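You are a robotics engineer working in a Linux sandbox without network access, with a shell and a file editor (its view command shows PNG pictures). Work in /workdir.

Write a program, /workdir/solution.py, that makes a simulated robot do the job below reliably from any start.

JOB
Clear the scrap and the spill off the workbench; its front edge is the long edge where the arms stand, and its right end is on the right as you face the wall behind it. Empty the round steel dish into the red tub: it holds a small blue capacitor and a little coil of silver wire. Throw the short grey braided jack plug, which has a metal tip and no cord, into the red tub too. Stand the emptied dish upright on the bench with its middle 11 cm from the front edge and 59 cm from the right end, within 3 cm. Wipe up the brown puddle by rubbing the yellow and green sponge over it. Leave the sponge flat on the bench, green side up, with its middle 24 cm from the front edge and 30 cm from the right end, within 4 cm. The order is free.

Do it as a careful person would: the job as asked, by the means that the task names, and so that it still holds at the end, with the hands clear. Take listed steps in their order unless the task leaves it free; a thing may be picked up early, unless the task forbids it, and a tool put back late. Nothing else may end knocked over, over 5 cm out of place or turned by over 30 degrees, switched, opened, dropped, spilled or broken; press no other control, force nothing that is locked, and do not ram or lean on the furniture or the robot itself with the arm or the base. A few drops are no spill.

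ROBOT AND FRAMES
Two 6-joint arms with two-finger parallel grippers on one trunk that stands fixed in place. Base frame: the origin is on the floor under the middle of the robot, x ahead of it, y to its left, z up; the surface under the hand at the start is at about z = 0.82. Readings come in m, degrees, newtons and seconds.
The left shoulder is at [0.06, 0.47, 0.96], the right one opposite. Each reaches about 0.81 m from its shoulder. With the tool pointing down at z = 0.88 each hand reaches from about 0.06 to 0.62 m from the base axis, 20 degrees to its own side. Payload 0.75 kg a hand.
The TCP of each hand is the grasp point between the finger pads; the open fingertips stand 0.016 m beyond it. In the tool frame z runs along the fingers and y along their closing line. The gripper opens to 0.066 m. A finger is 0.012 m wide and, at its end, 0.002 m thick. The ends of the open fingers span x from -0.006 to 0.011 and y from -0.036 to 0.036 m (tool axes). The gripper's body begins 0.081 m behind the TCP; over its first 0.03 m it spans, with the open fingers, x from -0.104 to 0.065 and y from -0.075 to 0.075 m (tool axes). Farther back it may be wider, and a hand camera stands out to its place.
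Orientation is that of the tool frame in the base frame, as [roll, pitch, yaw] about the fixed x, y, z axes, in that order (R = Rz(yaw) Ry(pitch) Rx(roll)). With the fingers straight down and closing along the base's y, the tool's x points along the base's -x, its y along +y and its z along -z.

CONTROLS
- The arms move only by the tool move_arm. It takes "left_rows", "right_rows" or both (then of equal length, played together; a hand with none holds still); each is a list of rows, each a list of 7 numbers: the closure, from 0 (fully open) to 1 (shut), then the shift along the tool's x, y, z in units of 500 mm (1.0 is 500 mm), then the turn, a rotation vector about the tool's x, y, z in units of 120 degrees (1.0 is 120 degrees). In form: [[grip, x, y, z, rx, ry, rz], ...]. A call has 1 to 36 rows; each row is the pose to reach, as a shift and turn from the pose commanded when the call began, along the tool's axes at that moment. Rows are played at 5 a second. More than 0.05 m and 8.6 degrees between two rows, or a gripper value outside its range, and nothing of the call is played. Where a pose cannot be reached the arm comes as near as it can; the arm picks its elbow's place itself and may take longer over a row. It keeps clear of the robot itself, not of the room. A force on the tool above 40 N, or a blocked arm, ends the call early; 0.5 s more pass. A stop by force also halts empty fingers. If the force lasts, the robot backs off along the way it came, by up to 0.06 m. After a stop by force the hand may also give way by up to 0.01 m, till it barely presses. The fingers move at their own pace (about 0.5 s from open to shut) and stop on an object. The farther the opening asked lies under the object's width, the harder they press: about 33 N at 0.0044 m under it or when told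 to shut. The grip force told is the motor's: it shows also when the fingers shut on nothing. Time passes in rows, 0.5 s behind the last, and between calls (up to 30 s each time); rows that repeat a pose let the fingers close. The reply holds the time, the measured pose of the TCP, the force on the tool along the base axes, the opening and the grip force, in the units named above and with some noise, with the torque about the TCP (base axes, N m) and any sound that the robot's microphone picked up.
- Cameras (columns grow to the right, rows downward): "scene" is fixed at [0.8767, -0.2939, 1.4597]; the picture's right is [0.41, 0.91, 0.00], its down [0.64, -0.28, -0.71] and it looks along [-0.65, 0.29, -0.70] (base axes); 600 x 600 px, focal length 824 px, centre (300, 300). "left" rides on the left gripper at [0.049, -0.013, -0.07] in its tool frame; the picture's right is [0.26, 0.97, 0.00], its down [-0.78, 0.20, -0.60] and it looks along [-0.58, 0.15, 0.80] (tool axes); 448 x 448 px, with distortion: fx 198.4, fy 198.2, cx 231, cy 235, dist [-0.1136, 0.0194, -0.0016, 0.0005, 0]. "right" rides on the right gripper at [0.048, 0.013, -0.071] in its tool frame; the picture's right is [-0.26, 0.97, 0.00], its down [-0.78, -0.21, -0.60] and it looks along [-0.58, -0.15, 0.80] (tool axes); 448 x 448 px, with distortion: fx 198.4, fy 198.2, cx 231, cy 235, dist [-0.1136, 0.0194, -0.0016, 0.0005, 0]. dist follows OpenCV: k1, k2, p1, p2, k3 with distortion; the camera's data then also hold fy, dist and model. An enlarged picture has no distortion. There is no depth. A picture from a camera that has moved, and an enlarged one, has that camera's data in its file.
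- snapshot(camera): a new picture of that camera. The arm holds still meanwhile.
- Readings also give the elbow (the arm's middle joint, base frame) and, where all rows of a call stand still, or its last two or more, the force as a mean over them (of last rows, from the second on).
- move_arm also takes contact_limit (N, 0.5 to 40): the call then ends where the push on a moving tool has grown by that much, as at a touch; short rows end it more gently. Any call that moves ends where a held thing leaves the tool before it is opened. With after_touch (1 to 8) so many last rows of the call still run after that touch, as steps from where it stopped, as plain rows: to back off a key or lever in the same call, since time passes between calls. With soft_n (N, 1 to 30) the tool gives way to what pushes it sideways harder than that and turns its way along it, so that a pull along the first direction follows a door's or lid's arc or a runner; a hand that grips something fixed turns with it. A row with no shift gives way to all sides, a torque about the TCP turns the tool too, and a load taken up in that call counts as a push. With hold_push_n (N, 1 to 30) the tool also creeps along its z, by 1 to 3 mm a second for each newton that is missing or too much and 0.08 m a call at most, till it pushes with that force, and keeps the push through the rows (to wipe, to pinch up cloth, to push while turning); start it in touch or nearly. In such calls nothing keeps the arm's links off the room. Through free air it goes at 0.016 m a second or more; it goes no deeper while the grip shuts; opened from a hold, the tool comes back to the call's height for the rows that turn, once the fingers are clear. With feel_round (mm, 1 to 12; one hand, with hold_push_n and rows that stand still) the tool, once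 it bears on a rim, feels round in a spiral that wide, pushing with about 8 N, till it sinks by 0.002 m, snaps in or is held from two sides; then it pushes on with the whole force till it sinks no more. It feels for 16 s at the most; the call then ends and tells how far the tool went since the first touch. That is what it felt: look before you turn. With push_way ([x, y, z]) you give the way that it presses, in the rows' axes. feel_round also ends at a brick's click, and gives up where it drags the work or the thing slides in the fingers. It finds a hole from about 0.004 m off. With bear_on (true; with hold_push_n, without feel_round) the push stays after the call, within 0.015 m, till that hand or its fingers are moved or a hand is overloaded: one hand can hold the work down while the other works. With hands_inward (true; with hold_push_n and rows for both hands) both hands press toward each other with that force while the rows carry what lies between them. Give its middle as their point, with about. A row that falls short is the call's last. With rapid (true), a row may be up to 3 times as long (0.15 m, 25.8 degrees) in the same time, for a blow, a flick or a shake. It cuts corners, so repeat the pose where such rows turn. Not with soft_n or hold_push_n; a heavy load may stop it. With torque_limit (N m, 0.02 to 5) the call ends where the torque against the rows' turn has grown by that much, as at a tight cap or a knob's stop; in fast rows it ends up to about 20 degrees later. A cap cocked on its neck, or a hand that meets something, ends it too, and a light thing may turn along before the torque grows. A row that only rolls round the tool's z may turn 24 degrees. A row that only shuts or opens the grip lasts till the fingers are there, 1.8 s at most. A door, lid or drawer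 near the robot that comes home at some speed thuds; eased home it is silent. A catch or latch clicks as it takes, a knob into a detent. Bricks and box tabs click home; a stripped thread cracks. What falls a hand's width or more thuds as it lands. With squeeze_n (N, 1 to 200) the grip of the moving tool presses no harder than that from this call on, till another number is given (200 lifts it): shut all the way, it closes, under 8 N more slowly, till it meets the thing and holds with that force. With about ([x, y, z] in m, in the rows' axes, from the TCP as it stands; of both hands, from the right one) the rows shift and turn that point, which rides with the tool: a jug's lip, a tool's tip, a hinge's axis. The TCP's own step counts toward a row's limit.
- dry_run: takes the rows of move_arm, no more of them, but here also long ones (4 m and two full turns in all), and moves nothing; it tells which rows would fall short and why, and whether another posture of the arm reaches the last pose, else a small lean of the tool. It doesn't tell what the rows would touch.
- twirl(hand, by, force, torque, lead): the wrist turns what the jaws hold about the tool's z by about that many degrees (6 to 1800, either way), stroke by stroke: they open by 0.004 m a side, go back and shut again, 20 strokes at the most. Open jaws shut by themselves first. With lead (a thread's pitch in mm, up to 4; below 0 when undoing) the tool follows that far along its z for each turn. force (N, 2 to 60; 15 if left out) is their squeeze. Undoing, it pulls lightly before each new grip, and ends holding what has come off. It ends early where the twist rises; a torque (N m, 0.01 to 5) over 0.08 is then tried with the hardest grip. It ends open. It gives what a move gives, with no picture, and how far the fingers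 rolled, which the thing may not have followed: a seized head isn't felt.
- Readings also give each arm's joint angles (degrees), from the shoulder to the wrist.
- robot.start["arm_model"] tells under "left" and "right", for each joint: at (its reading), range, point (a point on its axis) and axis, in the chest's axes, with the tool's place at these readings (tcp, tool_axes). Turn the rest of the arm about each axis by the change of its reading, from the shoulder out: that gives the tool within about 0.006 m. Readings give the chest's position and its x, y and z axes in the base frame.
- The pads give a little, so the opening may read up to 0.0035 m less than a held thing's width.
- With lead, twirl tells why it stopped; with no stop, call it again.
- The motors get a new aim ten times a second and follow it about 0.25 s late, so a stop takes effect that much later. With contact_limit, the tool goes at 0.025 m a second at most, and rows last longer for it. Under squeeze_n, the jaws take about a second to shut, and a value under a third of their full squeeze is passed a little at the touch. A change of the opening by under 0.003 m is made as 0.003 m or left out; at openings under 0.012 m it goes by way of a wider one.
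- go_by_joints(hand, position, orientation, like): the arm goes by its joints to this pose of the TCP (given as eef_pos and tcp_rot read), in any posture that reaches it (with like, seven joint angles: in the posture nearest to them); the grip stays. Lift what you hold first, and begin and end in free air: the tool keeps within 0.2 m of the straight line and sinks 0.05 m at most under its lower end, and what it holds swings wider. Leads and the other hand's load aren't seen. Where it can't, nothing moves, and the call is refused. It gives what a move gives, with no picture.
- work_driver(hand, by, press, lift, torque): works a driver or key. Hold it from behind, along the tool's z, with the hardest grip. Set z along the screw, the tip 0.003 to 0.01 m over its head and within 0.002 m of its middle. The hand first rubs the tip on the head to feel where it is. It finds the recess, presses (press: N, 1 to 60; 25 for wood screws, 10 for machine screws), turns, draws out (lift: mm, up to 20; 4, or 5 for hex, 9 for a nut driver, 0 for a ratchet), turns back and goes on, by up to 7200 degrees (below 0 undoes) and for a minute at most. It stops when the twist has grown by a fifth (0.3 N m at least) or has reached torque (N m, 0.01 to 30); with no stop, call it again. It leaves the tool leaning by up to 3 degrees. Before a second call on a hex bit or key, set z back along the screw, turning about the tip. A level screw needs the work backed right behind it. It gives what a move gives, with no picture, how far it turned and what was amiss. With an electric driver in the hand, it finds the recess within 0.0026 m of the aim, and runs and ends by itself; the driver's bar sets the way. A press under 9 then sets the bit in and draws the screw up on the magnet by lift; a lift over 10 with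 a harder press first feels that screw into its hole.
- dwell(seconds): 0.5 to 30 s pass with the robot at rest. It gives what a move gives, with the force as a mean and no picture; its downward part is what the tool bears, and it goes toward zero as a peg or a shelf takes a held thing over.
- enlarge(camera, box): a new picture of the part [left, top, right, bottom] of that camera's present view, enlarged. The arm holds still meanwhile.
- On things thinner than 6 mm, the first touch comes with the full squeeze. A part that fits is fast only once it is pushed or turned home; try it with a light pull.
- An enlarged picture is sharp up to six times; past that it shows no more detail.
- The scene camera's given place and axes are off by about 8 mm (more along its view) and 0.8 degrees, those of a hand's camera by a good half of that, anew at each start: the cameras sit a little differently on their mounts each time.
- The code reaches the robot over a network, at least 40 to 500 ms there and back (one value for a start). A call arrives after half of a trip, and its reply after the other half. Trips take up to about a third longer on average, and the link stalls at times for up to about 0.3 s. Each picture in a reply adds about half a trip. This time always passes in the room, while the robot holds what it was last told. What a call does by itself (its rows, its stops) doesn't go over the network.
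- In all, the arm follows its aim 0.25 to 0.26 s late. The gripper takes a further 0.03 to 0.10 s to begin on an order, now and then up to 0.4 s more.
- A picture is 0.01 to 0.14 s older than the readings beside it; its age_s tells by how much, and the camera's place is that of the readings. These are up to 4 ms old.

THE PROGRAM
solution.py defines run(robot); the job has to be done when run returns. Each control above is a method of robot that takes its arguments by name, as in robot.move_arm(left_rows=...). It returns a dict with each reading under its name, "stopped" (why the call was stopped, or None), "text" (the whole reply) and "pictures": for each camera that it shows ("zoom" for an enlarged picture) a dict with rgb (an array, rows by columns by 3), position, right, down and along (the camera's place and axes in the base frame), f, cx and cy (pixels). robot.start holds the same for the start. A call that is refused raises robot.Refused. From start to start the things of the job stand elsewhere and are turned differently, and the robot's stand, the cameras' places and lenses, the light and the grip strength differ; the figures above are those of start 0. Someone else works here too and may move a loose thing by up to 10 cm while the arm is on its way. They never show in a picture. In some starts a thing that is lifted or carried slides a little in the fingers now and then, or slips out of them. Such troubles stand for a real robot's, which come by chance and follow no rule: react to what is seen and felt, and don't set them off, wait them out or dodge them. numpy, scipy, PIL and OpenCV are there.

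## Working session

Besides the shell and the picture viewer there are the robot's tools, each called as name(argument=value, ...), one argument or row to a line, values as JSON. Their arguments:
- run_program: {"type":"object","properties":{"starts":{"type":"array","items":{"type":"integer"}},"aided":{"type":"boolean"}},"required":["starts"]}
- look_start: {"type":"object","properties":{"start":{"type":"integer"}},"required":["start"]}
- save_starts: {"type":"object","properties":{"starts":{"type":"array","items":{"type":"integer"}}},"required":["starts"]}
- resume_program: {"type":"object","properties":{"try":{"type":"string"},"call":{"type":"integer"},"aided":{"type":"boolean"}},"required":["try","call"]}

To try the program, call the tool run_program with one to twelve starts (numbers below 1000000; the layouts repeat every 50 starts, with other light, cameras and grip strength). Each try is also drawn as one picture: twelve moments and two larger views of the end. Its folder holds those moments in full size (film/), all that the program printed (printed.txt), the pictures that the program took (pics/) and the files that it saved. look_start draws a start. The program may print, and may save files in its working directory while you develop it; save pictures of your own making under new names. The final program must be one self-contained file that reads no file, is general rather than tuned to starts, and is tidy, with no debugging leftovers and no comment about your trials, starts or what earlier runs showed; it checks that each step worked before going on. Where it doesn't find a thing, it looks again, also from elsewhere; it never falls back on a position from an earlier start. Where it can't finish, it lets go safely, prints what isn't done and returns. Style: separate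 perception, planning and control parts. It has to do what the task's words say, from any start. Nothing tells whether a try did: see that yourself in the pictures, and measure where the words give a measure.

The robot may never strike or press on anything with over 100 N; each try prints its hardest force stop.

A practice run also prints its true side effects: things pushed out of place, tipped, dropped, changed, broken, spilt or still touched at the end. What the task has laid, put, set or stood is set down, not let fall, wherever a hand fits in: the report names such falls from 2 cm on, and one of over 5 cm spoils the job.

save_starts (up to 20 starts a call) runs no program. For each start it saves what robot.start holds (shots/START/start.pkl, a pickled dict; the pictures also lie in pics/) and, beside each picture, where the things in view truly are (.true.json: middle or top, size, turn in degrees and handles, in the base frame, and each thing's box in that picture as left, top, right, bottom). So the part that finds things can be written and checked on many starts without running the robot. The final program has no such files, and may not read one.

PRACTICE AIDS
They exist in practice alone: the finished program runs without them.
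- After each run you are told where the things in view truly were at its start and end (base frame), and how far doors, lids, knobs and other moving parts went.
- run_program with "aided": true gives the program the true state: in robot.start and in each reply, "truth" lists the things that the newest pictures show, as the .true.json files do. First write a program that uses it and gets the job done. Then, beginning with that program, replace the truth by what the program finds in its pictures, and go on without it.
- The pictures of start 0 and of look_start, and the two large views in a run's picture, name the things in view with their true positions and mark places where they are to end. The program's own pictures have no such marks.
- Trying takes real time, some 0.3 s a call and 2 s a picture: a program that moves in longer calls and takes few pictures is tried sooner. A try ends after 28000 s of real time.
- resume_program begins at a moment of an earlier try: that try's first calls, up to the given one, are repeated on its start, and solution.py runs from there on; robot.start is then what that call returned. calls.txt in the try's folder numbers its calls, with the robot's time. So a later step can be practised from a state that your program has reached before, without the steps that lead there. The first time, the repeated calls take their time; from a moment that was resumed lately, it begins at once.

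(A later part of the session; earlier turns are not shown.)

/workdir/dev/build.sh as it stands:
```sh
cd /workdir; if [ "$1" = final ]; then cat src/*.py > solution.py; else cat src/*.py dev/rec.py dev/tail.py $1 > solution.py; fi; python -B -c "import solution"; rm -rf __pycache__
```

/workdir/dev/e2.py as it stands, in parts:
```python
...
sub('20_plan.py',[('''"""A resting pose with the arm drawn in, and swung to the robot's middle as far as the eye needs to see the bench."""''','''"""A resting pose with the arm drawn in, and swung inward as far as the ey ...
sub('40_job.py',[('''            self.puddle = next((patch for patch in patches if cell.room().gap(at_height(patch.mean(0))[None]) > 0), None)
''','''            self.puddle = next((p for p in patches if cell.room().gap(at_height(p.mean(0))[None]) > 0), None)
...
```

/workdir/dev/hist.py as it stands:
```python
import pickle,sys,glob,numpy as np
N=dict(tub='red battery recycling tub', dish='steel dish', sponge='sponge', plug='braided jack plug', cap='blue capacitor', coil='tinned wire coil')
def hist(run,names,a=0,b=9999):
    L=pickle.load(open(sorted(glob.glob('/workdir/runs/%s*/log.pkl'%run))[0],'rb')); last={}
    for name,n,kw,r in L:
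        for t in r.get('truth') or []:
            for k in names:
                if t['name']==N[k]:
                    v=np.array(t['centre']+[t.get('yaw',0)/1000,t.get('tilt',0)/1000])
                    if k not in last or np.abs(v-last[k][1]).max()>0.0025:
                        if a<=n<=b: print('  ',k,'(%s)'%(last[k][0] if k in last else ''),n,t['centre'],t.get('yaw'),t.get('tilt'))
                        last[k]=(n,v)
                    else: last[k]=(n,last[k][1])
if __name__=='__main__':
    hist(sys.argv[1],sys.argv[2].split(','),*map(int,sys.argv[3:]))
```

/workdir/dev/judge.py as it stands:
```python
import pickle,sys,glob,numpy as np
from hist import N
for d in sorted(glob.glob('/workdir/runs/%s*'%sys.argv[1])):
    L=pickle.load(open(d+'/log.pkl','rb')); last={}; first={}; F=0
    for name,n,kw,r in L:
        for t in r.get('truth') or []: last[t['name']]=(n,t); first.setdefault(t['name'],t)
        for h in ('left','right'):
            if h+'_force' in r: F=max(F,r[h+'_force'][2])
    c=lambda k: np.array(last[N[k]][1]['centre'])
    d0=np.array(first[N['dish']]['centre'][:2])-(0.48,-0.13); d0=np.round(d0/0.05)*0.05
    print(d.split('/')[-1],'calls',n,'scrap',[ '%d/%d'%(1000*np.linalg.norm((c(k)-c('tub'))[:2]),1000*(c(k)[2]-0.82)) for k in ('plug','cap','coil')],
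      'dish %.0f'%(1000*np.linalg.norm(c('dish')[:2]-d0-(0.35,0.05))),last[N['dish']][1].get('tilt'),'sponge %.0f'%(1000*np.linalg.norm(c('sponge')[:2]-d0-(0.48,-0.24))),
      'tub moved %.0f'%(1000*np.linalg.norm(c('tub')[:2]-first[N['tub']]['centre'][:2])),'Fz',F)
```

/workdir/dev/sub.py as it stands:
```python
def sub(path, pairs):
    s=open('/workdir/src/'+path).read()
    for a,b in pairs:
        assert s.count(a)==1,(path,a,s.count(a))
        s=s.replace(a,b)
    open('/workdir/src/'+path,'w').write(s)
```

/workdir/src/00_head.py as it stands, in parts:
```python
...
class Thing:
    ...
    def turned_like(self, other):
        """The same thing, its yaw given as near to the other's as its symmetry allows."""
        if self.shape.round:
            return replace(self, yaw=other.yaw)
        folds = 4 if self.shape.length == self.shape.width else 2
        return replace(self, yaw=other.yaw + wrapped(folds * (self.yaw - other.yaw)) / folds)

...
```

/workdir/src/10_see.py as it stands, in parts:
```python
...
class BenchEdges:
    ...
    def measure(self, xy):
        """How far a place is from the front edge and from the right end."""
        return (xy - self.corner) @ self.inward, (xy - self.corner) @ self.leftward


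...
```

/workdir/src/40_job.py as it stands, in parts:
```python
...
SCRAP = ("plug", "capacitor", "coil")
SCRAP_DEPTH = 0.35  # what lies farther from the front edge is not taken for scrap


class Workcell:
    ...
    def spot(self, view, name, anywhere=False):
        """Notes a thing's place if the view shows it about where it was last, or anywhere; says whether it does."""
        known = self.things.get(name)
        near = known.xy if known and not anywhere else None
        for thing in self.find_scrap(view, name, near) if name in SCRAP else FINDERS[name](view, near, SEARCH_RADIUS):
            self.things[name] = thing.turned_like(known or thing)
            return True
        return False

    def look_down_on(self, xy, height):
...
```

```bash
cd /workdir/dev; python - <<'E'
from sub import sub
sub('40_job.py',[('''SCRAP_DEPTH = 0.35  # what lies farther from the front edge is not taken for scrap
''','''SCRAP_DEPTH = 0.35  # what lies farther from the front edge is not taken for scrap,
WORK_DEPTH = 0.39  # nor, from here on, for any thing of the job
'''),
('''            self.things[name] = thing.turned_like(known or thing)
            return True
        return False
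''','''            if self.edges.measure(thing.xy)[0] < WORK_DEPTH:
                self.things[name] = thing.turned_like(known or thing)
                return True
        return False
''')])
E
cd ..; awk 'length>120' src/*.py; sh dev/build.sh
```

```text
(no output)
```

run_program(
  starts=[203,313,402,406,409,414,418,421,425,427,429,458],
  aided=true,
)

```text
start 203: the program ran to its end; ended at 345 s after 139 calls; force stops 0; side effects: none; picture: runs/032_start203/film.png
truly, at the start (base frame, m): blue capacitor middle [0.497, -0.124, 0.83], turned -90.0 degrees; red battery recycling tub middle [0.487, 0.05, 0.847], turned -165.0 degrees; tinned wire coil middle [0.465, -0.13, 0.827], turned -90.0 degrees; braided jack plug middle [0.474, 0.151, 0.824], turned 19.0 degrees; steel dish middle [0.48, -0.13, 0.834], turned -90.0 degrees; workbench front strip top [0.365, 0.35, 0.82], turned -90.0 degrees; sponge middle [0.299, -0.21, 0.836]; bench cleaner bottle trigger middle [0.55, -0.439, 1.0], turned to -0.0 degrees (shut 0.0, open 20.0); microfibre cloth middle [0.368, -0.382, 0.823], its own corners [[0.275, -0.284, 0.823], [0.269, -0.47, 0.823], [0.455, -0.477, 0.823], [0.461, -0.291, 0.823]], 100% lying open; green filter board middle [0.6, -0.08, 0.826], turned -82.0 degrees; battery pack middle [0.605, 0.243, 0.829], turned -89.0 degrees; back cover middle [0.61, 0.234, 0.824], turned -89.0 degrees
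truly, at the end (base frame, m): blue capacitor middle [0.482, 0.046, 0.828], turned 27.0 degrees; red battery recycling tub middle [0.487, 0.05, 0.847], turned -166.0 degrees; tinned wire coil middle [0.515, 0.048, 0.829], turned 4.0 degrees; braided jack plug middle [0.491, 0.032, 0.826], turned -18.0 degrees; steel dish middle [0.35, 0.048, 0.834], turned -10.0 degrees; sponge middle [0.474, -0.239, 0.836]; bench cleaner bottle trigger middle [0.55, -0.439, 1.0], turned to -0.0 degrees (shut 0.0, open 20.0); microfibre cloth middle [0.368, -0.382, 0.823], its own corners [[0.275, -0.284, 0.823], [0.269, -0.47, 0.823], [0.455, -0.477, 0.823], [0.461, -0.291, 0.823]], 100% lying open; bench cleaner bottle middle [0.55, -0.47, 0.932], turned -90.0 degrees; white battery wire middle [0.582, 0.316, 0.842]; black battery wire middle [0.584, 0.316, 0.843]; open radio middle [0.61, 0.406, 0.845], turned -90.0 degrees; flux brush middle [0.581, -0.37, 0.828], turned -10.0 degrees
truly, parts that move: bench cleaner bottle trigger turns from 0 (shut) to 20 (open) degrees: -0 at the start, -0 to -0 on the way, -0 at the end
Done.

start 313: the program ran to its end; ended at 333 s after 132 calls; force stops 0; side effects: none; picture: runs/032_start313/film.png
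truly, at the start (base frame, m): blue capacitor middle [0.497, -0.024, 0.83], turned -90.0 degrees; red battery recycling tub middle [0.478, 0.078, 0.847], turned -6.0 degrees; tinned wire coil middle [0.465, -0.03, 0.827], turned -90.0 degrees; braided jack plug middle [0.344, 0.286, 0.824], turned 115.0 degrees; steel dish middle [0.48, -0.03, 0.834], turned -90.0 degrees; workbench front strip top [0.365, 0.45, 0.82], turned -90.0 degrees; sponge middle [0.302, -0.122, 0.836]; microfibre cloth middle [0.368, -0.282, 0.823], its own corners [[0.275, -0.184, 0.823], [0.269, -0.37, 0.823], [0.455, -0.377, 0.823], [0.461, -0.191, 0.823]], 100% lying open; bench cleaner bottle trigger middle [0.55, -0.339, 1.0], turned to -0.0 degrees (shut 0.0, open 20.0); bench cleaner bottle middle [0.55, -0.37, 0.932], turned -90.0 degrees; flux brush middle [0.581, -0.27, 0.828], turned -10.0 degrees; flux pen's cap middle [0.642, -0.131, 0.826], turned 0.0 degrees; green filter board middle [0.6, 0.02, 0.826], turned -82.0 degrees; flux pen middle [0.642, -0.083, 0.826], turned 0.0 degrees; battery pack middle [0.605, 0.343, 0.829], turned -89.0 degrees; back cover middle [0.61, 0.334, 0.824], turned -89.0 degrees
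truly, at the end (base frame, m): blue capacitor middle [0.486, 0.05, 0.828], turned 50.0 degrees; red battery recycling tub middle [0.478, 0.079, 0.847], turned -5.0 degrees; tinned wire coil middle [0.461, 0.052, 0.825], turned -158.0 degrees; braided jack plug middle [0.492, 0.087, 0.826], turned 176.0 degrees; steel dish middle [0.352, 0.15, 0.834], turned -67.0 degrees; workbench front strip top [0.365, 0.45, 0.82], turned -90.0 degrees; sponge middle [0.474, -0.139, 0.836]; bench cleaner bottle trigger middle [0.55, -0.339, 1.0], turned to -0.0 degrees (shut 0.0, open 20.0); microfibre cloth middle [0.368, -0.282, 0.823], its own corners [[0.275, -0.184, 0.823], [0.269, -0.37, 0.823], [0.455, -0.377, 0.823], [0.461, -0.191, 0.823]], 100% lying open; bench cleaner bottle middle [0.55, -0.37, 0.932], turned -90.0 degrees; black battery wire middle [0.584, 0.416, 0.843]; open radio middle [0.61, 0.506, 0.845], turned -90.0 degrees; battery pack middle [0.605, 0.343, 0.829], turned -89.0 degrees; back cover middle [0.61, 0.334, 0.824], turned -89.0 degrees; flux brush middle [0.581, -0.27, 0.828], turned -10.0 degrees
truly, parts that move: bench cleaner bottle trigger turns from 0 (shut) to 20 (open) degrees: -0 at the start, -0 to -0 on the way, -0 at the end; soldering station switch turns from -12 (shut) to 12 (open) degrees: -12 at the start, -12 to -12 on the way, -12 at the end; temperature dial turns from -135 (shut) to 135 (open) degrees: -45 at the start, -45 to -45 on the way, -45 at the end
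Done.

start 402: the program ran to its end; ended at 321 s after 130 calls; force stops 0; side effects: none; picture: runs/032_start402/film.png
truly, at the start (base frame, m): blue capacitor middle [0.497, -0.024, 0.83], turned -90.0 degrees; red battery recycling tub middle [0.468, 0.204, 0.847], turned -36.0 degrees; tinned wire coil middle [0.465, -0.03, 0.827], turned -90.0 degrees; braided jack plug middle [0.327, 0.278, 0.824], turned -163.0 degrees; steel dish middle [0.48, -0.03, 0.834], turned -90.0 degrees; workbench front strip top [0.365, 0.45, 0.82], turned -90.0 degrees; sponge middle [0.299, -0.122, 0.836]; green filter board middle [0.6, 0.02, 0.826], turned -82.0 degrees; battery pack middle [0.605, 0.343, 0.829], turned -89.0 degrees; back cover middle [0.61, 0.334, 0.824], turned -89.0 degrees; small hex driver middle [0.693, 0.178, 0.826], turned -154.0 degrees; bench cleaner bottle middle [0.55, -0.37, 0.932], turned -90.0 degrees; bench cleaner bottle trigger middle [0.55, -0.339, 1.0], turned to -0.0 degrees (shut 0.0, open 20.0); precision screwdriver middle [0.685, 0.234, 0.825], turned -131.0 degrees; flux pen middle [0.642, -0.083, 0.826], turned 0.0 degrees
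truly, at the end (base frame, m): blue capacitor middle [0.493, 0.178, 0.828], turned -146.0 degrees; red battery recycling tub middle [0.468, 0.204, 0.847], turned -36.0 degrees; tinned wire coil middle [0.443, 0.183, 0.825], turned 101.0 degrees; braided jack plug middle [0.486, 0.223, 0.826], turned 110.0 degrees; steel dish middle [0.349, 0.148, 0.834], turned -43.0 degrees; workbench front strip top [0.365, 0.45, 0.82], turned -90.0 degrees; sponge middle [0.478, -0.136, 0.836]; bench cleaner bottle trigger middle [0.55, -0.339, 1.0], turned to -0.0 degrees (shut 0.0, open 20.0); microfibre cloth middle [0.368, -0.282, 0.823], its own corners [[0.275, -0.184, 0.823], [0.269, -0.37, 0.823], [0.455, -0.377, 0.823], [0.461, -0.191, 0.823]], 100% lying open; bench cleaner bottle middle [0.55, -0.37, 0.932], turned -90.0 degrees; battery plug middle [0.577, 0.424, 0.849], turned -90.0 degrees; white battery wire middle [0.582, 0.416, 0.842]; black battery wire middle [0.584, 0.416, 0.843]; open radio middle [0.61, 0.506, 0.845], turned -90.0 degrees; battery pack middle [0.605, 0.343, 0.829], turned -89.0 degrees; back cover middle [0.61, 0.334, 0.824], turned -89.0 degrees
truly, parts that move: bench cleaner bottle trigger turns from 0 (shut) to 20 (open) degrees: -0 at the start, -0 to -0 on the way, -0 at the end
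Done.

start 406: the program ran to its end; ended at 403 s after 150 calls; force stops 0; side effects: none; picture: runs/032_start406/film.png
truly, at the start (base frame, m): blue capacitor middle [0.547, -0.024, 0.83], turned -90.0 degrees; red battery recycling tub middle [0.535, 0.132, 0.847], turned -5.0 degrees; tinned wire coil middle [0.515, -0.03, 0.827], turned -90.0 degrees; braided jack plug middle [0.44, 0.114, 0.824], turned 42.0 degrees; steel dish middle [0.53, -0.03, 0.834], turned -90.0 degrees; workbench front strip top [0.415, 0.45, 0.82], turned -90.0 degrees; sponge middle [0.365, -0.094, 0.836]; microfibre cloth middle [0.418, -0.282, 0.823], its own corners [[0.325, -0.185, 0.823], [0.319, -0.37, 0.823], [0.505, -0.377, 0.823], [0.511, -0.191, 0.823]], 100% lying open; bench cleaner bottle trigger middle [0.6, -0.339, 1.0], turned to -0.0 degrees (shut 0.0, open 20.0); green filter board middle [0.65, 0.02, 0.826], turned -82.0 degrees
truly, at the end (base frame, m): blue capacitor middle [0.539, 0.152, 0.828], turned -52.0 degrees; red battery recycling tub middle [0.535, 0.132, 0.847], turned -5.0 degrees; tinned wire coil middle [0.556, 0.158, 0.825], turned -142.0 degrees; braided jack plug middle [0.533, 0.133, 0.826], turned 144.0 degrees; steel dish middle [0.4, 0.15, 0.834], turned -51.0 degrees; workbench front strip top [0.415, 0.45, 0.82], turned -90.0 degrees; sponge middle [0.525, -0.142, 0.836]; microfibre cloth middle [0.418, -0.282, 0.823], its own corners [[0.325, -0.185, 0.823], [0.319, -0.37, 0.823], [0.505, -0.377, 0.823], [0.511, -0.191, 0.823]], 100% lying open; bench cleaner bottle trigger middle [0.6, -0.339, 1.0], turned to -0.0 degrees (shut 0.0, open 20.0); bench cleaner bottle middle [0.6, -0.37, 0.932], turned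 -90.0 degrees; white battery wire middle [0.632, 0.416, 0.842]; black battery wire middle [0.634, 0.416, 0.843]
truly, parts that move: bench cleaner bottle trigger turns from 0 (shut) to 20 (open) degrees: -0 at the start, -0 to -0 on the way, -0 at the end
Done.

start 409: the program ran to its end; ended at 342 s after 134 calls; force stops 0; side effects: none; picture: runs/032_start409/film.png
truly, at the start (base frame, m): blue capacitor middle [0.547, -0.124, 0.83], turned -90.0 degrees; red battery recycling tub middle [0.517, -0.008, 0.847], turned 173.0 degrees; tinned wire coil middle [0.515, -0.13, 0.827], turned -90.0 degrees; braided jack plug middle [0.505, 0.166, 0.824], turned -127.0 degrees; steel dish middle [0.53, -0.13, 0.834], turned -90.0 degrees; sponge middle [0.373, -0.227, 0.836]; microfibre cloth middle [0.418, -0.382, 0.823], its own corners [[0.325, -0.285, 0.823], [0.319, -0.47, 0.823], [0.505, -0.477, 0.823], [0.511, -0.291, 0.823]], 100% lying open; bench cleaner bottle trigger middle [0.6, -0.439, 1.0], turned to -0.0 degrees (shut 0.0, open 20.0); bench cleaner bottle middle [0.6, -0.47, 0.932], turned -90.0 degrees; flux brush middle [0.631, -0.37, 0.828], turned -10.0 degrees; flux pen's cap middle [0.692, -0.231, 0.826], turned 0.0 degrees; flux pen middle [0.692, -0.184, 0.826], turned 0.0 degrees; soldering iron middle [0.786, -0.25, 0.9], turned 0.0 degrees; green filter board middle [0.65, -0.08, 0.826], turned -82.0 degrees
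truly, at the end (base frame, m): blue capacitor middle [0.495, 0.012, 0.828], turned -5.0 degrees; red battery recycling tub middle [0.517, -0.008, 0.847], turned 173.0 degrees; tinned wire coil middle [0.521, -0.002, 0.825], turned 145.0 degrees; braided jack plug middle [0.535, -0.02, 0.826], turned 14.0 degrees; steel dish middle [0.398, 0.052, 0.834], turned -82.0 degrees; sponge middle [0.531, -0.237, 0.836]; microfibre cloth middle [0.418, -0.382, 0.823], its own corners [[0.325, -0.285, 0.823], [0.319, -0.47, 0.823], [0.505, -0.477, 0.823], [0.511, -0.291, 0.823]], 100% lying open; bench cleaner bottle trigger middle [0.6, -0.439, 1.0], turned to -0.0 degrees (shut 0.0, open 20.0); bench cleaner bottle middle [0.6, -0.47, 0.932], turned -90.0 degrees
truly, parts that move: bench cleaner bottle trigger turns from 0 (shut) to 20 (open) degrees: -0 at the start, -0 to -0 on the way, -0 at the end
Done.

start 414: the program ran to its end; ended at 417 s after 159 calls; force stops 0; side effects: none; picture: runs/032_start414/film.png
truly, at the start (base frame, m): blue capacitor middle [0.547, -0.124, 0.83], turned -90.0 degrees; red battery recycling tub middle [0.462, 0.154, 0.847], turned -175.0 degrees; tinned wire coil middle [0.515, -0.13, 0.827], turned -90.0 degrees; braided jack plug middle [0.351, 0.16, 0.824], turned -103.0 degrees; steel dish middle [0.53, -0.13, 0.834], turned -90.0 degrees; sponge middle [0.383, -0.22, 0.836]; microfibre cloth middle [0.418, -0.382, 0.823], its own corners [[0.325, -0.284, 0.823], [0.319, -0.47, 0.823], [0.505, -0.477, 0.823], [0.511, -0.291, 0.823]], 100% lying open; bench cleaner bottle trigger middle [0.6, -0.439, 1.0], turned to -0.0 degrees (shut 0.0, open 20.0); green filter board middle [0.65, -0.08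, 0.826], turned -82.0 degrees; flux pen middle [0.692, -0.183, 0.826], turned 0.0 degrees; flux pen's cap middle [0.692, -0.231, 0.826], turned 0.0 degrees
truly, at the end (base frame, m): blue capacitor middle [0.427, 0.155, 0.828], turned -58.0 degrees; red battery recycling tub middle [0.462, 0.154, 0.847], turned -175.0 degrees; tinned wire coil middle [0.455, 0.186, 0.825], turned 5.0 degrees; braided jack plug middle [0.465, 0.154, 0.826], turned -40.0 degrees; steel dish middle [0.401, 0.05, 0.834], turned -74.0 degrees; workbench front strip top [0.415, 0.35, 0.82], turned -90.0 degrees; sponge middle [0.528, -0.24, 0.836]; microfibre cloth middle [0.418, -0.382, 0.823], its own corners [[0.325, -0.284, 0.823], [0.319, -0.47, 0.823], [0.505, -0.477, 0.823], [0.511, -0.291, 0.823]], 100% lying open; bench cleaner bottle trigger middle [0.6, -0.439, 1.0], turned to -0.0 degrees (shut 0.0, open 20.0); bench cleaner bottle middle [0.6, -0.47, 0.932], turned -90.0 degrees
truly, parts that move: bench cleaner bottle trigger turns from 0 (shut) to 20 (open) degrees: -0 at the start, -0 to -0 on the way, -0 at the end
Done.

start 418: the program ran to its end; ended at 336 s after 136 calls; force stops 0; side effects: none; picture: runs/032_start418/film.png
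truly, at the start (base frame, m): blue capacitor middle [0.497, -0.074, 0.83], turned -90.0 degrees; red battery recycling tub middle [0.477, 0.067, 0.847], turned 28.0 degrees; tinned wire coil middle [0.465, -0.08, 0.827], turned -90.0 degrees; braided jack plug middle [0.459, 0.236, 0.824], turned 122.0 degrees; steel dish middle [0.48, -0.08, 0.834], turned -90.0 degrees; workbench front strip top [0.365, 0.4, 0.82], turned -90.0 degrees; sponge middle [0.363, -0.168, 0.836]; microfibre cloth middle [0.368, -0.332, 0.823], its own corners [[0.275, -0.234, 0.823], [0.269, -0.42, 0.823], [0.455, -0.427, 0.823], [0.461, -0.241, 0.823]], 100% lying open; green filter board middle [0.6, -0.03, 0.826], turned -82.0 degrees
truly, at the end (base frame, m): blue capacitor middle [0.478, 0.047, 0.828], turned 150.0 degrees; red battery recycling tub middle [0.477, 0.067, 0.847], turned 28.0 degrees; tinned wire coil middle [0.515, 0.048, 0.829], turned -133.0 degrees; braided jack plug middle [0.484, 0.061, 0.826], turned 149.0 degrees; steel dish middle [0.35, 0.1, 0.834], turned -31.0 degrees; workbench front strip top [0.365, 0.4, 0.82], turned -90.0 degrees; sponge middle [0.475, -0.187, 0.836]; microfibre cloth middle [0.368, -0.332, 0.823], its own corners [[0.275, -0.234, 0.823], [0.269, -0.42, 0.823], [0.455, -0.427, 0.823], [0.461, -0.241, 0.823]], 100% lying open; white battery wire middle [0.582, 0.366, 0.842]; black battery wire middle [0.584, 0.366, 0.843]; open radio middle [0.61, 0.456, 0.845], turned -90.0 degrees; battery pack middle [0.605, 0.293, 0.829], turned -89.0 degrees
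truly, parts that move: bench cleaner bottle trigger turns from 0 (shut) to 20 (open) degrees: -0 at the start, -0 to -0 on the way, -0 at the end
Done.

start 421: the program ran to its end; ended at 326 s after 131 calls; force stops 0; side effects: none; picture: runs/032_start421/film.png
truly, at the start (base frame, m): blue capacitor middle [0.497, -0.074, 0.83], turned -90.0 degrees; red battery recycling tub middle [0.469, 0.05, 0.847], turned 70.0 degrees; tinned wire coil middle [0.465, -0.08, 0.827], turned -90.0 degrees; braided jack plug middle [0.35, 0.226, 0.824], turned -136.0 degrees; steel dish middle [0.48, -0.08, 0.834], turned -90.0 degrees; workbench front strip top [0.365, 0.4, 0.82], turned -90.0 degrees; sponge middle [0.338, -0.169, 0.836]; microfibre cloth middle [0.368, -0.332, 0.823], its own corners [[0.275, -0.235, 0.823], [0.269, -0.42, 0.823], [0.455, -0.427, 0.823], [0.461, -0.241, 0.823]], 100% lying open; bench cleaner bottle trigger middle [0.55, -0.389, 1.0], turned to -0.0 degrees (shut 0.0, open 20.0); bench cleaner bottle middle [0.55, -0.42, 0.932], turned -90.0 degrees; flux brush middle [0.581, -0.32, 0.828], turned -10.0 degrees; flux pen's cap middle [0.642, -0.181, 0.826], turned 0.0 degrees; flux pen middle [0.642, -0.134, 0.826], turned 0.0 degrees; green filter board middle [0.6, -0.03, 0.826], turned -82.0 degrees; soldering iron middle [0.736, -0.2, 0.9], turned 0.0 degrees; soldering iron's cord middle [0.742, -0.217, 0.845]
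truly, at the end (base frame, m): blue capacitor middle [0.444, 0.046, 0.828], turned -76.0 degrees; red battery recycling tub middle [0.469, 0.05, 0.847], turned 70.0 degrees; tinned wire coil middle [0.491, 0.01, 0.825], turned -171.0 degrees; braided jack plug middle [0.47, 0.055, 0.826], turned 136.0 degrees; steel dish middle [0.349, 0.1, 0.834], turned -48.0 degrees; workbench front strip top [0.365, 0.4, 0.82], turned -90.0 degrees; sponge middle [0.477, -0.188, 0.836]; bench cleaner bottle trigger middle [0.55, -0.389, 1.0], turned to -0.0 degrees (shut 0.0, open 20.0); microfibre cloth middle [0.368, -0.332, 0.823], its own corners [[0.275, -0.235, 0.823], [0.269, -0.42, 0.823], [0.455, -0.427, 0.823], [0.461, -0.241, 0.823]], 100% lying open; bench cleaner bottle middle [0.55, -0.42, 0.932], turned -90.0 degrees; white battery wire middle [0.582, 0.366, 0.842]; open radio middle [0.61, 0.456, 0.845], turned -90.0 degrees; flux brush middle [0.581, -0.32, 0.828], turned -10.0 degrees; battery pack middle [0.606, 0.292, 0.829], turned -89.0 degrees
truly, parts that move: bench cleaner bottle trigger turns from 0 (shut) to 20 (open) degrees: -0 at the start, -0 to -0 on the way, -0 at the end
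Done.

start 425: the program ran to its end; ended at 396 s after 135 calls; force stops 1, the hardest at 40 N; side effects: none; picture: runs/032_start425/film.png
truly, at the start (base frame, m): blue capacitor middle [0.497, -0.074, 0.83], turned -90.0 degrees; red battery recycling tub middle [0.482, 0.034, 0.847], turned 173.0 degrees; tinned wire coil middle [0.465, -0.08, 0.827], turned -90.0 degrees; braided jack plug middle [0.402, 0.272, 0.824], turned 34.0 degrees; steel dish middle [0.48, -0.08, 0.834], turned -90.0 degrees; workbench front strip top [0.365, 0.4, 0.82], turned -90.0 degrees; sponge middle [0.347, -0.164, 0.836]; microfibre cloth middle [0.368, -0.332, 0.823], its own corners [[0.275, -0.234, 0.823], [0.269, -0.42, 0.823], [0.455, -0.427, 0.823], [0.461, -0.241, 0.823]], 100% lying open; bench cleaner bottle trigger middle [0.55, -0.389, 1.0], turned to -0.0 degrees (shut 0.0, open 20.0); bench cleaner bottle middle [0.55, -0.42, 0.932], turned -90.0 degrees; green filter board middle [0.6, -0.03, 0.826], turned -82.0 degrees; flux brush middle [0.581, -0.32, 0.828], turned -10.0 degrees; flux pen's cap middle [0.642, -0.181, 0.826], turned 0.0 degrees; flux pen middle [0.642, -0.133, 0.826], turned 0.0 degrees
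truly, at the end (base frame, m): blue capacitor middle [0.463, 0.01, 0.828], turned -64.0 degrees; red battery recycling tub middle [0.482, 0.034, 0.847], turned 173.0 degrees; tinned wire coil middle [0.482, 0.019, 0.825], turned -66.0 degrees; braided jack plug middle [0.495, 0.028, 0.826], turned -42.0 degrees; steel dish middle [0.347, 0.101, 0.834], turned -85.0 degrees; workbench front strip top [0.365, 0.4, 0.82], turned -90.0 degrees; sponge middle [0.482, -0.188, 0.836]; bench cleaner bottle trigger middle [0.55, -0.389, 1.0], turned to -0.0 degrees (shut 0.0, open 20.0); microfibre cloth middle [0.368, -0.332, 0.823], its own corners [[0.275, -0.234, 0.823], [0.269, -0.42, 0.823], [0.455, -0.427, 0.823], [0.461, -0.241, 0.823]], 100% lying open; bench cleaner bottle middle [0.55, -0.42, 0.932], turned -90.0 degrees; open radio middle [0.61, 0.456, 0.845], turned -90.0 degrees; flux brush middle [0.581, -0.32, 0.828], turned -10.0 degrees; battery pack middle [0.605, 0.293, 0.829], turned -89.0 degrees
truly, parts that move: bench cleaner bottle trigger turns from 0 (shut) to 20 (open) degrees: -0 at the start, -0 to -0 on the way, -0 at the end
Done.

start 427: the program ran to its end; ended at 315 s after 130 calls; force stops 0; side effects: none; picture: runs/032_start427/film.png
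truly, at the start (base frame, m): blue capacitor middle [0.497, -0.024, 0.83], turned -90.0 degrees; red battery recycling tub middle [0.467, 0.121, 0.847], turned 29.0 degrees; tinned wire coil middle [0.465, -0.03, 0.827], turned -90.0 degrees; braided jack plug middle [0.407, 0.329, 0.824], turned 143.0 degrees; steel dish middle [0.48, -0.03, 0.834], turned -90.0 degrees; workbench front strip top [0.365, 0.45, 0.82], turned -90.0 degrees; sponge middle [0.3, -0.12, 0.836]; bench cleaner bottle middle [0.55, -0.37, 0.932], turned -90.0 degrees; bench cleaner bottle trigger middle [0.55, -0.339, 1.0], turned to -0.0 degrees (shut 0.0, open 20.0); green filter board middle [0.6, 0.02, 0.826], turned -82.0 degrees
truly, at the end (base frame, m): blue capacitor middle [0.471, 0.144, 0.828], turned -49.0 degrees; red battery recycling tub middle [0.467, 0.121, 0.847], turned 29.0 degrees; tinned wire coil middle [0.47, 0.091, 0.825], turned 9.0 degrees; braided jack plug middle [0.465, 0.119, 0.826], turned 115.0 degrees; steel dish middle [0.353, 0.148, 0.834], turned -61.0 degrees; workbench front strip top [0.365, 0.45, 0.82], turned -90.0 degrees; sponge middle [0.477, -0.14, 0.836]; bench cleaner bottle trigger middle [0.55, -0.339, 1.0], turned to -0.0 degrees (shut 0.0, open 20.0); microfibre cloth middle [0.368, -0.282, 0.823], its own corners [[0.275, -0.184, 0.823], [0.269, -0.37, 0.823], [0.455, -0.377, 0.823], [0.461, -0.191, 0.823]], 100% lying open; bench cleaner bottle middle [0.55, -0.37, 0.932], turned -90.0 degrees; white battery wire middle [0.582, 0.416, 0.842]; black battery wire middle [0.584, 0.416, 0.843]; open radio middle [0.61, 0.506, 0.845], turned -90.0 degrees; battery pack middle [0.605, 0.343, 0.829], turned -89.0 degrees; back cover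 middle [0.61, 0.334, 0.824], turned -89.0 degrees
truly, parts that move: bench cleaner bottle trigger turns from 0 (shut) to 20 (open) degrees: -0 at the start, -0 to -0 on the way, -0 at the end
Done.

start 429: the program ran to its end; ended at 354 s after 138 calls; force stops 0; side effects: none; picture: runs/032_start429/film.png
truly, at the start (base frame, m): blue capacitor middle [0.497, -0.074, 0.83], turned -90.0 degrees; red battery recycling tub middle [0.48, 0.065, 0.847], turned -143.0 degrees; tinned wire coil middle [0.465, -0.08, 0.827], turned -90.0 degrees; braided jack plug middle [0.348, 0.284, 0.824], turned -79.0 degrees; steel dish middle [0.48, -0.08, 0.834], turned -90.0 degrees; workbench front strip top [0.365, 0.4, 0.82], turned -90.0 degrees; sponge middle [0.281, -0.158, 0.836]; microfibre cloth middle [0.368, -0.332, 0.823], its own corners [[0.275, -0.234, 0.823], [0.269, -0.42, 0.823], [0.455, -0.427, 0.823], [0.461, -0.241, 0.823]], 100% lying open; green filter board middle [0.6, -0.03, 0.826], turned -82.0 degrees; bench cleaner bottle middle [0.55, -0.42, 0.932], turned -90.0 degrees; flux pen middle [0.642, -0.133, 0.826], turned 0.0 degrees; flux pen's cap middle [0.642, -0.181, 0.826], turned 0.0 degrees; flux brush middle [0.581, -0.32, 0.828], turned -10.0 degrees; soldering iron middle [0.736, -0.2, 0.9], turned 0.0 degrees
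truly, at the end (base frame, m): blue capacitor middle [0.441, 0.079, 0.838], turned 42.0 degrees; red battery recycling tub middle [0.48, 0.065, 0.847], turned -144.0 degrees; tinned wire coil middle [0.47, 0.027, 0.829], turned -106.0 degrees; braided jack plug middle [0.467, 0.063, 0.826], turned -102.0 degrees; steel dish middle [0.352, 0.101, 0.834], turned -55.0 degrees; workbench front strip top [0.365, 0.4, 0.82], turned -90.0 degrees; sponge middle [0.481, -0.188, 0.836]; bench cleaner bottle trigger middle [0.55, -0.389, 1.0], turned to -0.0 degrees (shut 0.0, open 20.0); microfibre cloth middle [0.368, -0.332, 0.823], its own corners [[0.275, -0.234, 0.823], [0.269, -0.42, 0.823], [0.455, -0.427, 0.823], [0.461, -0.241, 0.823]], 100% lying open; bench cleaner bottle middle [0.55, -0.42, 0.932], turned -90.0 degrees; black battery wire middle [0.584, 0.366, 0.843]; open radio middle [0.61, 0.456, 0.845], turned -90.0 degrees; flux brush middle [0.581, -0.32, 0.828], turned -10.0 degrees
truly, parts that move: bench cleaner bottle trigger turns from 0 (shut) to 20 (open) degrees: -0 at the start, -0 to -0 on the way, -0 at the end; temperature dial turns from -135 (shut) to 135 (open) degrees: -45 at the start, -45 to -45 on the way, -45 at the end
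Done.

start 458: the program ran to its end; ended at 339 s after 137 calls; force stops 0; side effects: none; picture: runs/032_start458/film.png
truly, at the start (base frame, m): blue capacitor middle [0.497, -0.074, 0.83], turned -90.0 degrees; red battery recycling tub middle [0.457, 0.082, 0.847], turned -103.0 degrees; tinned wire coil middle [0.465, -0.08, 0.827], turned -90.0 degrees; braided jack plug middle [0.34, 0.151, 0.824], turned 134.0 degrees; steel dish middle [0.48, -0.08, 0.834], turned -90.0 degrees; workbench front strip top [0.365, 0.4, 0.82], turned -90.0 degrees; sponge middle [0.4, -0.183, 0.836]; microfibre cloth middle [0.368, -0.332, 0.823], its own corners [[0.275, -0.234, 0.823], [0.269, -0.42, 0.823], [0.455, -0.427, 0.823], [0.461, -0.241, 0.823]], 100% lying open; bench cleaner bottle trigger middle [0.55, -0.389, 1.0], turned to -0.0 degrees (shut 0.0, open 20.0); green filter board middle [0.6, -0.03, 0.826], turned -82.0 degrees; bench cleaner bottle middle [0.55, -0.42, 0.932], turned -90.0 degrees; flux pen's cap middle [0.642, -0.181, 0.826], turned 0.0 degrees; flux pen middle [0.642, -0.133, 0.826], turned 0.0 degrees; flux brush middle [0.581, -0.32, 0.828], turned -10.0 degrees; soldering iron middle [0.736, -0.2, 0.9], turned 0.0 degrees
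truly, at the end (base frame, m): blue capacitor middle [0.455, 0.119, 0.828], turned -9.0 degrees; red battery recycling tub middle [0.457, 0.082, 0.847], turned -103.0 degrees; tinned wire coil middle [0.465, 0.101, 0.825], turned -76.0 degrees; braided jack plug middle [0.464, 0.077, 0.826], turned -176.0 degrees; steel dish middle [0.351, 0.101, 0.834], turned -42.0 degrees; sponge middle [0.481, -0.19, 0.836]; bench cleaner bottle trigger middle [0.55, -0.389, 1.0], turned to -0.0 degrees (shut 0.0, open 20.0); microfibre cloth middle [0.368, -0.332, 0.823], its own corners [[0.275, -0.234, 0.823], [0.269, -0.42, 0.823], [0.455, -0.427, 0.823], [0.461, -0.241, 0.823]], 100% lying open; bench cleaner bottle middle [0.55, -0.42, 0.932], turned -90.0 degrees; white battery wire middle [0.582, 0.366, 0.842]; black battery wire middle [0.584, 0.366, 0.843]; open radio middle [0.61, 0.456, 0.845], turned -90.0 degrees; flux brush middle [0.581, -0.32, 0.828], turned -10.0 degrees; battery pack middle [0.605, 0.293, 0.829], turned -89.0 degrees
truly, parts that move: bench cleaner bottle trigger turns from 0 (shut) to 20 (open) degrees: -0 at the start, -0 to -0 on the way, -0 at the end
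Done.
```

```bash
cd /workdir; cd dev; python judge.py 032; cd ..; grep -n -B7 -A6 "STOP.*force" runs/032_start425/notes.txt | cut -c1-220; for d in runs/03[12]_*; do echo $d $(grep find_stains $d/notes.txt | tail -2 | awk '{print $4"/"$5}') $(grep -c "STEP wipe" $d/notes.txt) $(grep -c "NOT LOCATED" $d/notes.txt); done; grep -h -B3 "STOP.*force" runs/0[123]*/notes.txt | grep -v "^--" | cut -c1-170 | tail -40
```

```text
032_start203 calls 139 scrap ['18/6', '6/8', '28/9'] dish 2 0 sponge 6 tub moved 0 Fz 8.8
032_start313 calls 132 scrap ['16/6', '30/8', '31/5'] dish 2 0 sponge 6 tub moved 1 Fz 9.1
032_start402 calls 130 scrap ['26/6', '36/8', '32/5'] dish 2 0 sponge 4 tub moved 0 Fz 11.7
032_start406 calls 150 scrap ['2/6', '20/8', '33/5'] dish 0 0 sponge 5 tub moved 0 Fz 13.1
032_start409 calls 134 scrap ['21/6', '29/8', '7/5'] dish 3 0 sponge 3 tub moved 0 Fz 8.2
032_start414 calls 159 scrap ['3/6', '35/8', '32/5'] dish 1 0 sponge 2 tub moved 0 Fz 7.9
032_start418 calls 136 scrap ['9/6', '20/8', '42/9'] dish 0 0 sponge 6 tub moved 0 Fz 11.4
032_start421 calls 131 scrap ['5/6', '25/8', '45/5'] dish 1 0 sponge 4 tub moved 0 Fz 9.8
032_start425 calls 135 scrap ['14/6', '30/8', '15/5'] dish 3 0 sponge 3 tub moved 0 Fz 9.6
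032_start427 calls 130 scrap ['2/6', '23/8', '30/5'] dish 4 0 sponge 3 tub moved 0 Fz 15.0
032_start429 calls 138 scrap ['13/6', '41/18', '39/9'] dish 2 0 sponge 2 tub moved 0 Fz 10.3
032_start458 calls 137 scrap ['8/6', '37/8', '20/5'] dish 1 0 sponge 1 tub moved 0 Fz 8.7
25- 22  67.0 find plug [Thing(0.4030 0.2701 -144.3)] true [[0.402, 0.272, 0.824], 34, 0]
26- 23  71.9     moved left Pose([0.403  0.2701 0.87  ] yaw 35.7 tilt 0.0) err [ 0.4 -0.5 -1.3] [-0.1  0.2  0.1] F [1.9, -1, 6.3] w 0.026
27- 24  71.9   look left 78 Pose([0.4038 0.2697 0.8686] yaw 35.9 tilt 0.2) [-1.3 -2.4 -0.7] [-1.2  1.4  2.9]
28- 24  71.9 find plug [Thing(0.4034 0.2699 -145.6)] true [[0.402, 0.272, 0.824], 34, 0]
29- 25  76.2     moved left Pose([0.4034 0.2699 0.847 ] yaw 34.4 tilt 0.0) err [-0.8  0.6 -0.1] [-0.2 -0.2 -0.3] F [1.5, -1.2, 5.9] w 0.026
30- 26  78.4     moved left Pose([0.4034 0.2699 0.835 ] yaw 34.4 tilt 0.0) err [-0.3  0.3  0.3] [-0.   0.1  0.1] F [-0.5, 0.1, 9.6] w 0.0262
31- 27  78.4   look left 76 Pose([0.4034 0.2705 0.835 ] yaw 34.7 tilt 0.1) [-1. -2. -1.] [-1.1  1.3  3.1]
32: 28  81.1 STOP stopped in row 1 (left hand): the force on the tool passed its limit at 40 N (the readings are from after the stop); the commanded pose is now the measured one
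33- 29  83.2 grip left [0] 0.0063 28
34- 30  85.6     moved left Pose([0.4035 0.272  0.8592] yaw 34.8 tilt 0.5) err [ 1.3 -0.9  6.2] [-0.3 -0.8  0.2] F [0.4, 1.2, -9.8] w 0.0063
35- 31  86.9     moved left Pose([0.4035 0.272  0.8592] yaw 34.8 tilt 0.5) err [ 0.9 -1.3  0.6] [-0.3 -0.6 -0.2] F [1.4, -1.1, 5.8] w 0.0063
36- 31  86.9 plan_drop 1.64 Pose([0.4817 0.034  0.8721] yaw -46.0 tilt 20.0)
37- 31  86.9 route 0.4532 0.9166
38- 33  97.3     moved left Pose([0.4817 0.034  0.9166] yaw -46.0 tilt 20.0) err [-1.7 -2.2  2.3] [-0.4  0.2 -0.2] F [-17.8, 17.5, -2.7] w 0.0063
runs/031_start203 0/1 0/1 1 0
runs/031_start205 7176/0.9586 0/1 1 1
runs/031_start215 7622/1 0/1 1 0
runs/031_start218 7137/0.9925 0/0.9924 1 2
runs/031_start270 7135/1 0/1 1 0
runs/031_start274 7198/1 0/1 1 0
runs/031_start278 7149/0.9929 0/0.9929 1 0
runs/031_start313 7064/0.9431 0/0.929 1 1
runs/031_start319 7405/1 0/1 1 1
runs/031_start326 7208/1 0/1 1 0
runs/031_start351 7219/1 0/1 1 1
runs/031_start377 7235/1 0/1 1 0
runs/032_start203 7277/1 0/1 1 1
runs/032_start313 7074/0.9442 0/0.9294 1 1
runs/032_start402 7380/1 0/1 1 0
runs/032_start406 7200/1 0/1 1 2
runs/032_start409 7124/0.9622 0/0.9598 1 0
runs/032_start414 7410/1 0/1 1 0
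runs/032_start418 7104/0.9834 0/1 1 1
runs/032_start421 7140/0.9754 0/0.9759 1 0
runs/032_start425 7197/0.9719 0/0.9716 1 1
runs/032_start427 7180/1 0/1 1 0
runs/032_start429 7196/0.9632 0/0.9629 1 0
runs/032_start458 7157/1 0/1 1 1
 18  62.1 find plug Thing(0.3272 0.2719 -161.7) true [[0.327, 0.277, 0.824], -163, 0]
 19  65.0     moved left Pose([0.3272 0.2719 0.835 ] yaw 18.3 tilt 0.0) err [-0.3  0.7 -0.3] [0.3 0.1 0. ] F [5.3, -1, 18] w 0.0259
 20  65.0   look left 70 Pose([0.3263 0.272  0.835 ] yaw 18.1 tilt 0.3) [-0.7  0.1 -2.2] [ 4.4  0.8 -6.6]
 21  67.1 STOP stopped in row 1 (left hand): the force on the tool passed its limit at 40 N (the readings are from after the stop); the commanded pose is now the measured
 97 206.3 route 0.07759 0.8501
 98 212.6     moved right Pose([ 0.3841 -0.0918  0.8501] yaw 44.8 tilt 0.7) err [0.3 1.4 1.3] [ 0.  -0.4  0.2] F [-12.5, -16, -0.3] w 0.0416
 99 212.6   look right 80 Pose([ 0.3834 -0.0917  0.8523] yaw 45.4 tilt 0.3) [-0.6  1.7  1.6] [ 2.5  0.3 -3.9]
101 223.4 STOP stopped in row 20 (right hand): the force on the tool passed its limit at 40 N (the readings are from after the stop); the commanded pose is now the measur
 66 146.9 held [0.4136 0.0855 0.9111] 0.2804 true [[0.409, 0.085, 0.912], -17, 1]
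 66 146.9 route 0.418 0.9258
 67 151.2     moved right Pose([0.3762 0.101  0.9258] yaw 69.1 tilt 36.5) err [-1.2  0.8  0.9] [ 0.1  0.  -0. ] F [-12.5, -25.8, -3.6] w 0.0037
 68 156.4 STOP stopped in row 22 (right hand): the force on the tool passed its limit at 40 N (the readings are from after the stop); the commanded pose is now the measur
 83 196.0 held [0.4038 0.1507 0.8535] 3.124 true [[0.388, 0.148, 0.837], -44, 5]
 84 198.9     moved left Pose([0.3855 0.115  0.8491] yaw -18.0 tilt 42.2) err [ 3.5 -4.9 16.7] [-1.  -1.5 -0.5] F [-4.2, 2.1, 23.7] w 0.0032
 85 200.5     moved left Pose([0.3855 0.115  0.8491] yaw -18.0 tilt 42.2) err [ 3.8 -5.7 16.7] [-1.3 -1.8 -0.6] F [-5.9, 11.4, 33.2] w 0.0033
 86 202.0 STOP stopped in row 4 (left hand): the force on the tool passed its limit at 40 N (the readings are from after the stop); the commanded pose is now the measured
 90 205.9 held [0.4024 0.1495 0.8536] 0.7371 true [[0.384, 0.146, 0.836], -42, 4]
 91 208.9     moved left Pose([0.3854 0.1134 0.8478] yaw -16.9 tilt 39.3) err [ 4.7 -5.8 18.2] [-1.3 -1.9 -0.4] F [-10.3, 12.7, 19.6] w 0.0032
 92 210.3     moved left Pose([0.3854 0.1134 0.8478] yaw -16.9 tilt 39.3) err [ 4.5 -6.3 17.7] [-1.3 -1.7 -0.6] F [-2, -0.2, 30.5] w 0.0033
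 93 211.7 STOP stopped in row 4 (left hand): the force on the tool passed its limit at 40 N (the readings are from after the stop); the commanded pose is now the measured
 26  71.5     moved left Pose([0.408  0.2704 0.835 ] yaw 33.6 tilt 0.0) err [ 0.9 -1.8  5.5] [-0.1 -0.7 -0.2] F [0.7, 0.4, 27.7] w 0.0275
 27  72.7     moved left Pose([0.408  0.2704 0.835 ] yaw 33.6 tilt 0.0) err [ 1.  -1.7  5.4] [-0.6 -0.7 -0.2] F [-3.7, 0.9, 34.8] w 0.0277
 28  72.7   look left 78 Pose([0.4085 0.2692 0.8404] yaw 33.6 tilt 0.9) [ 3.2 -4.4  4.5] [-1.6  0.7  2.9]
 29  75.0 STOP stopped in row 1 (left hand): the force on the tool passed its limit at 49 N (the readings are from after the stop); the commanded pose is now the measured
 29  70.8     moved left Pose([0.4817 0.2617 0.835 ] yaw -114.1 tilt 0.0) err [0.5 0.1 2. ] [-0.3  0.  -0. ] F [-6, 2.4, 10.5] w 0.0265
 30  71.8     moved left Pose([0.4817 0.2617 0.835 ] yaw -114.1 tilt 0.0) err [ 0.4 -0.2  2. ] [ 0.1 -0.2 -0.3] F [-0.9, 0.5, 12.4] w 0.0265
 31  71.8   look left 77 Pose([0.4818 0.2615 0.8372] yaw -114.4 tilt 0.2) [1.8 6.2 0.9] [1.3 3.1 1.8]
 32  73.8 STOP stopped in row 1 (left hand): the force on the tool passed its limit at 40 N (the readings are from after the stop); the commanded pose is now the measured
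 25  76.2     moved left Pose([0.4034 0.2699 0.847 ] yaw 34.4 tilt 0.0) err [-0.8  0.6 -0.1] [-0.2 -0.2 -0.3] F [1.5, -1.2, 5.9] w 0.026
 26  78.4     moved left Pose([0.4034 0.2699 0.835 ] yaw 34.4 tilt 0.0) err [-0.3  0.3  0.3] [-0.   0.1  0.1] F [-0.5, 0.1, 9.6] w 0.0262
 27  78.4   look left 76 Pose([0.4034 0.2705 0.835 ] yaw 34.7 tilt 0.1) [-1. -2. -1.] [-1.1  1.3  3.1]
 28  81.1 STOP stopped in row 1 (left hand): the force on the tool passed its limit at 40 N (the readings are from after the stop); the commanded pose is now the measured
```

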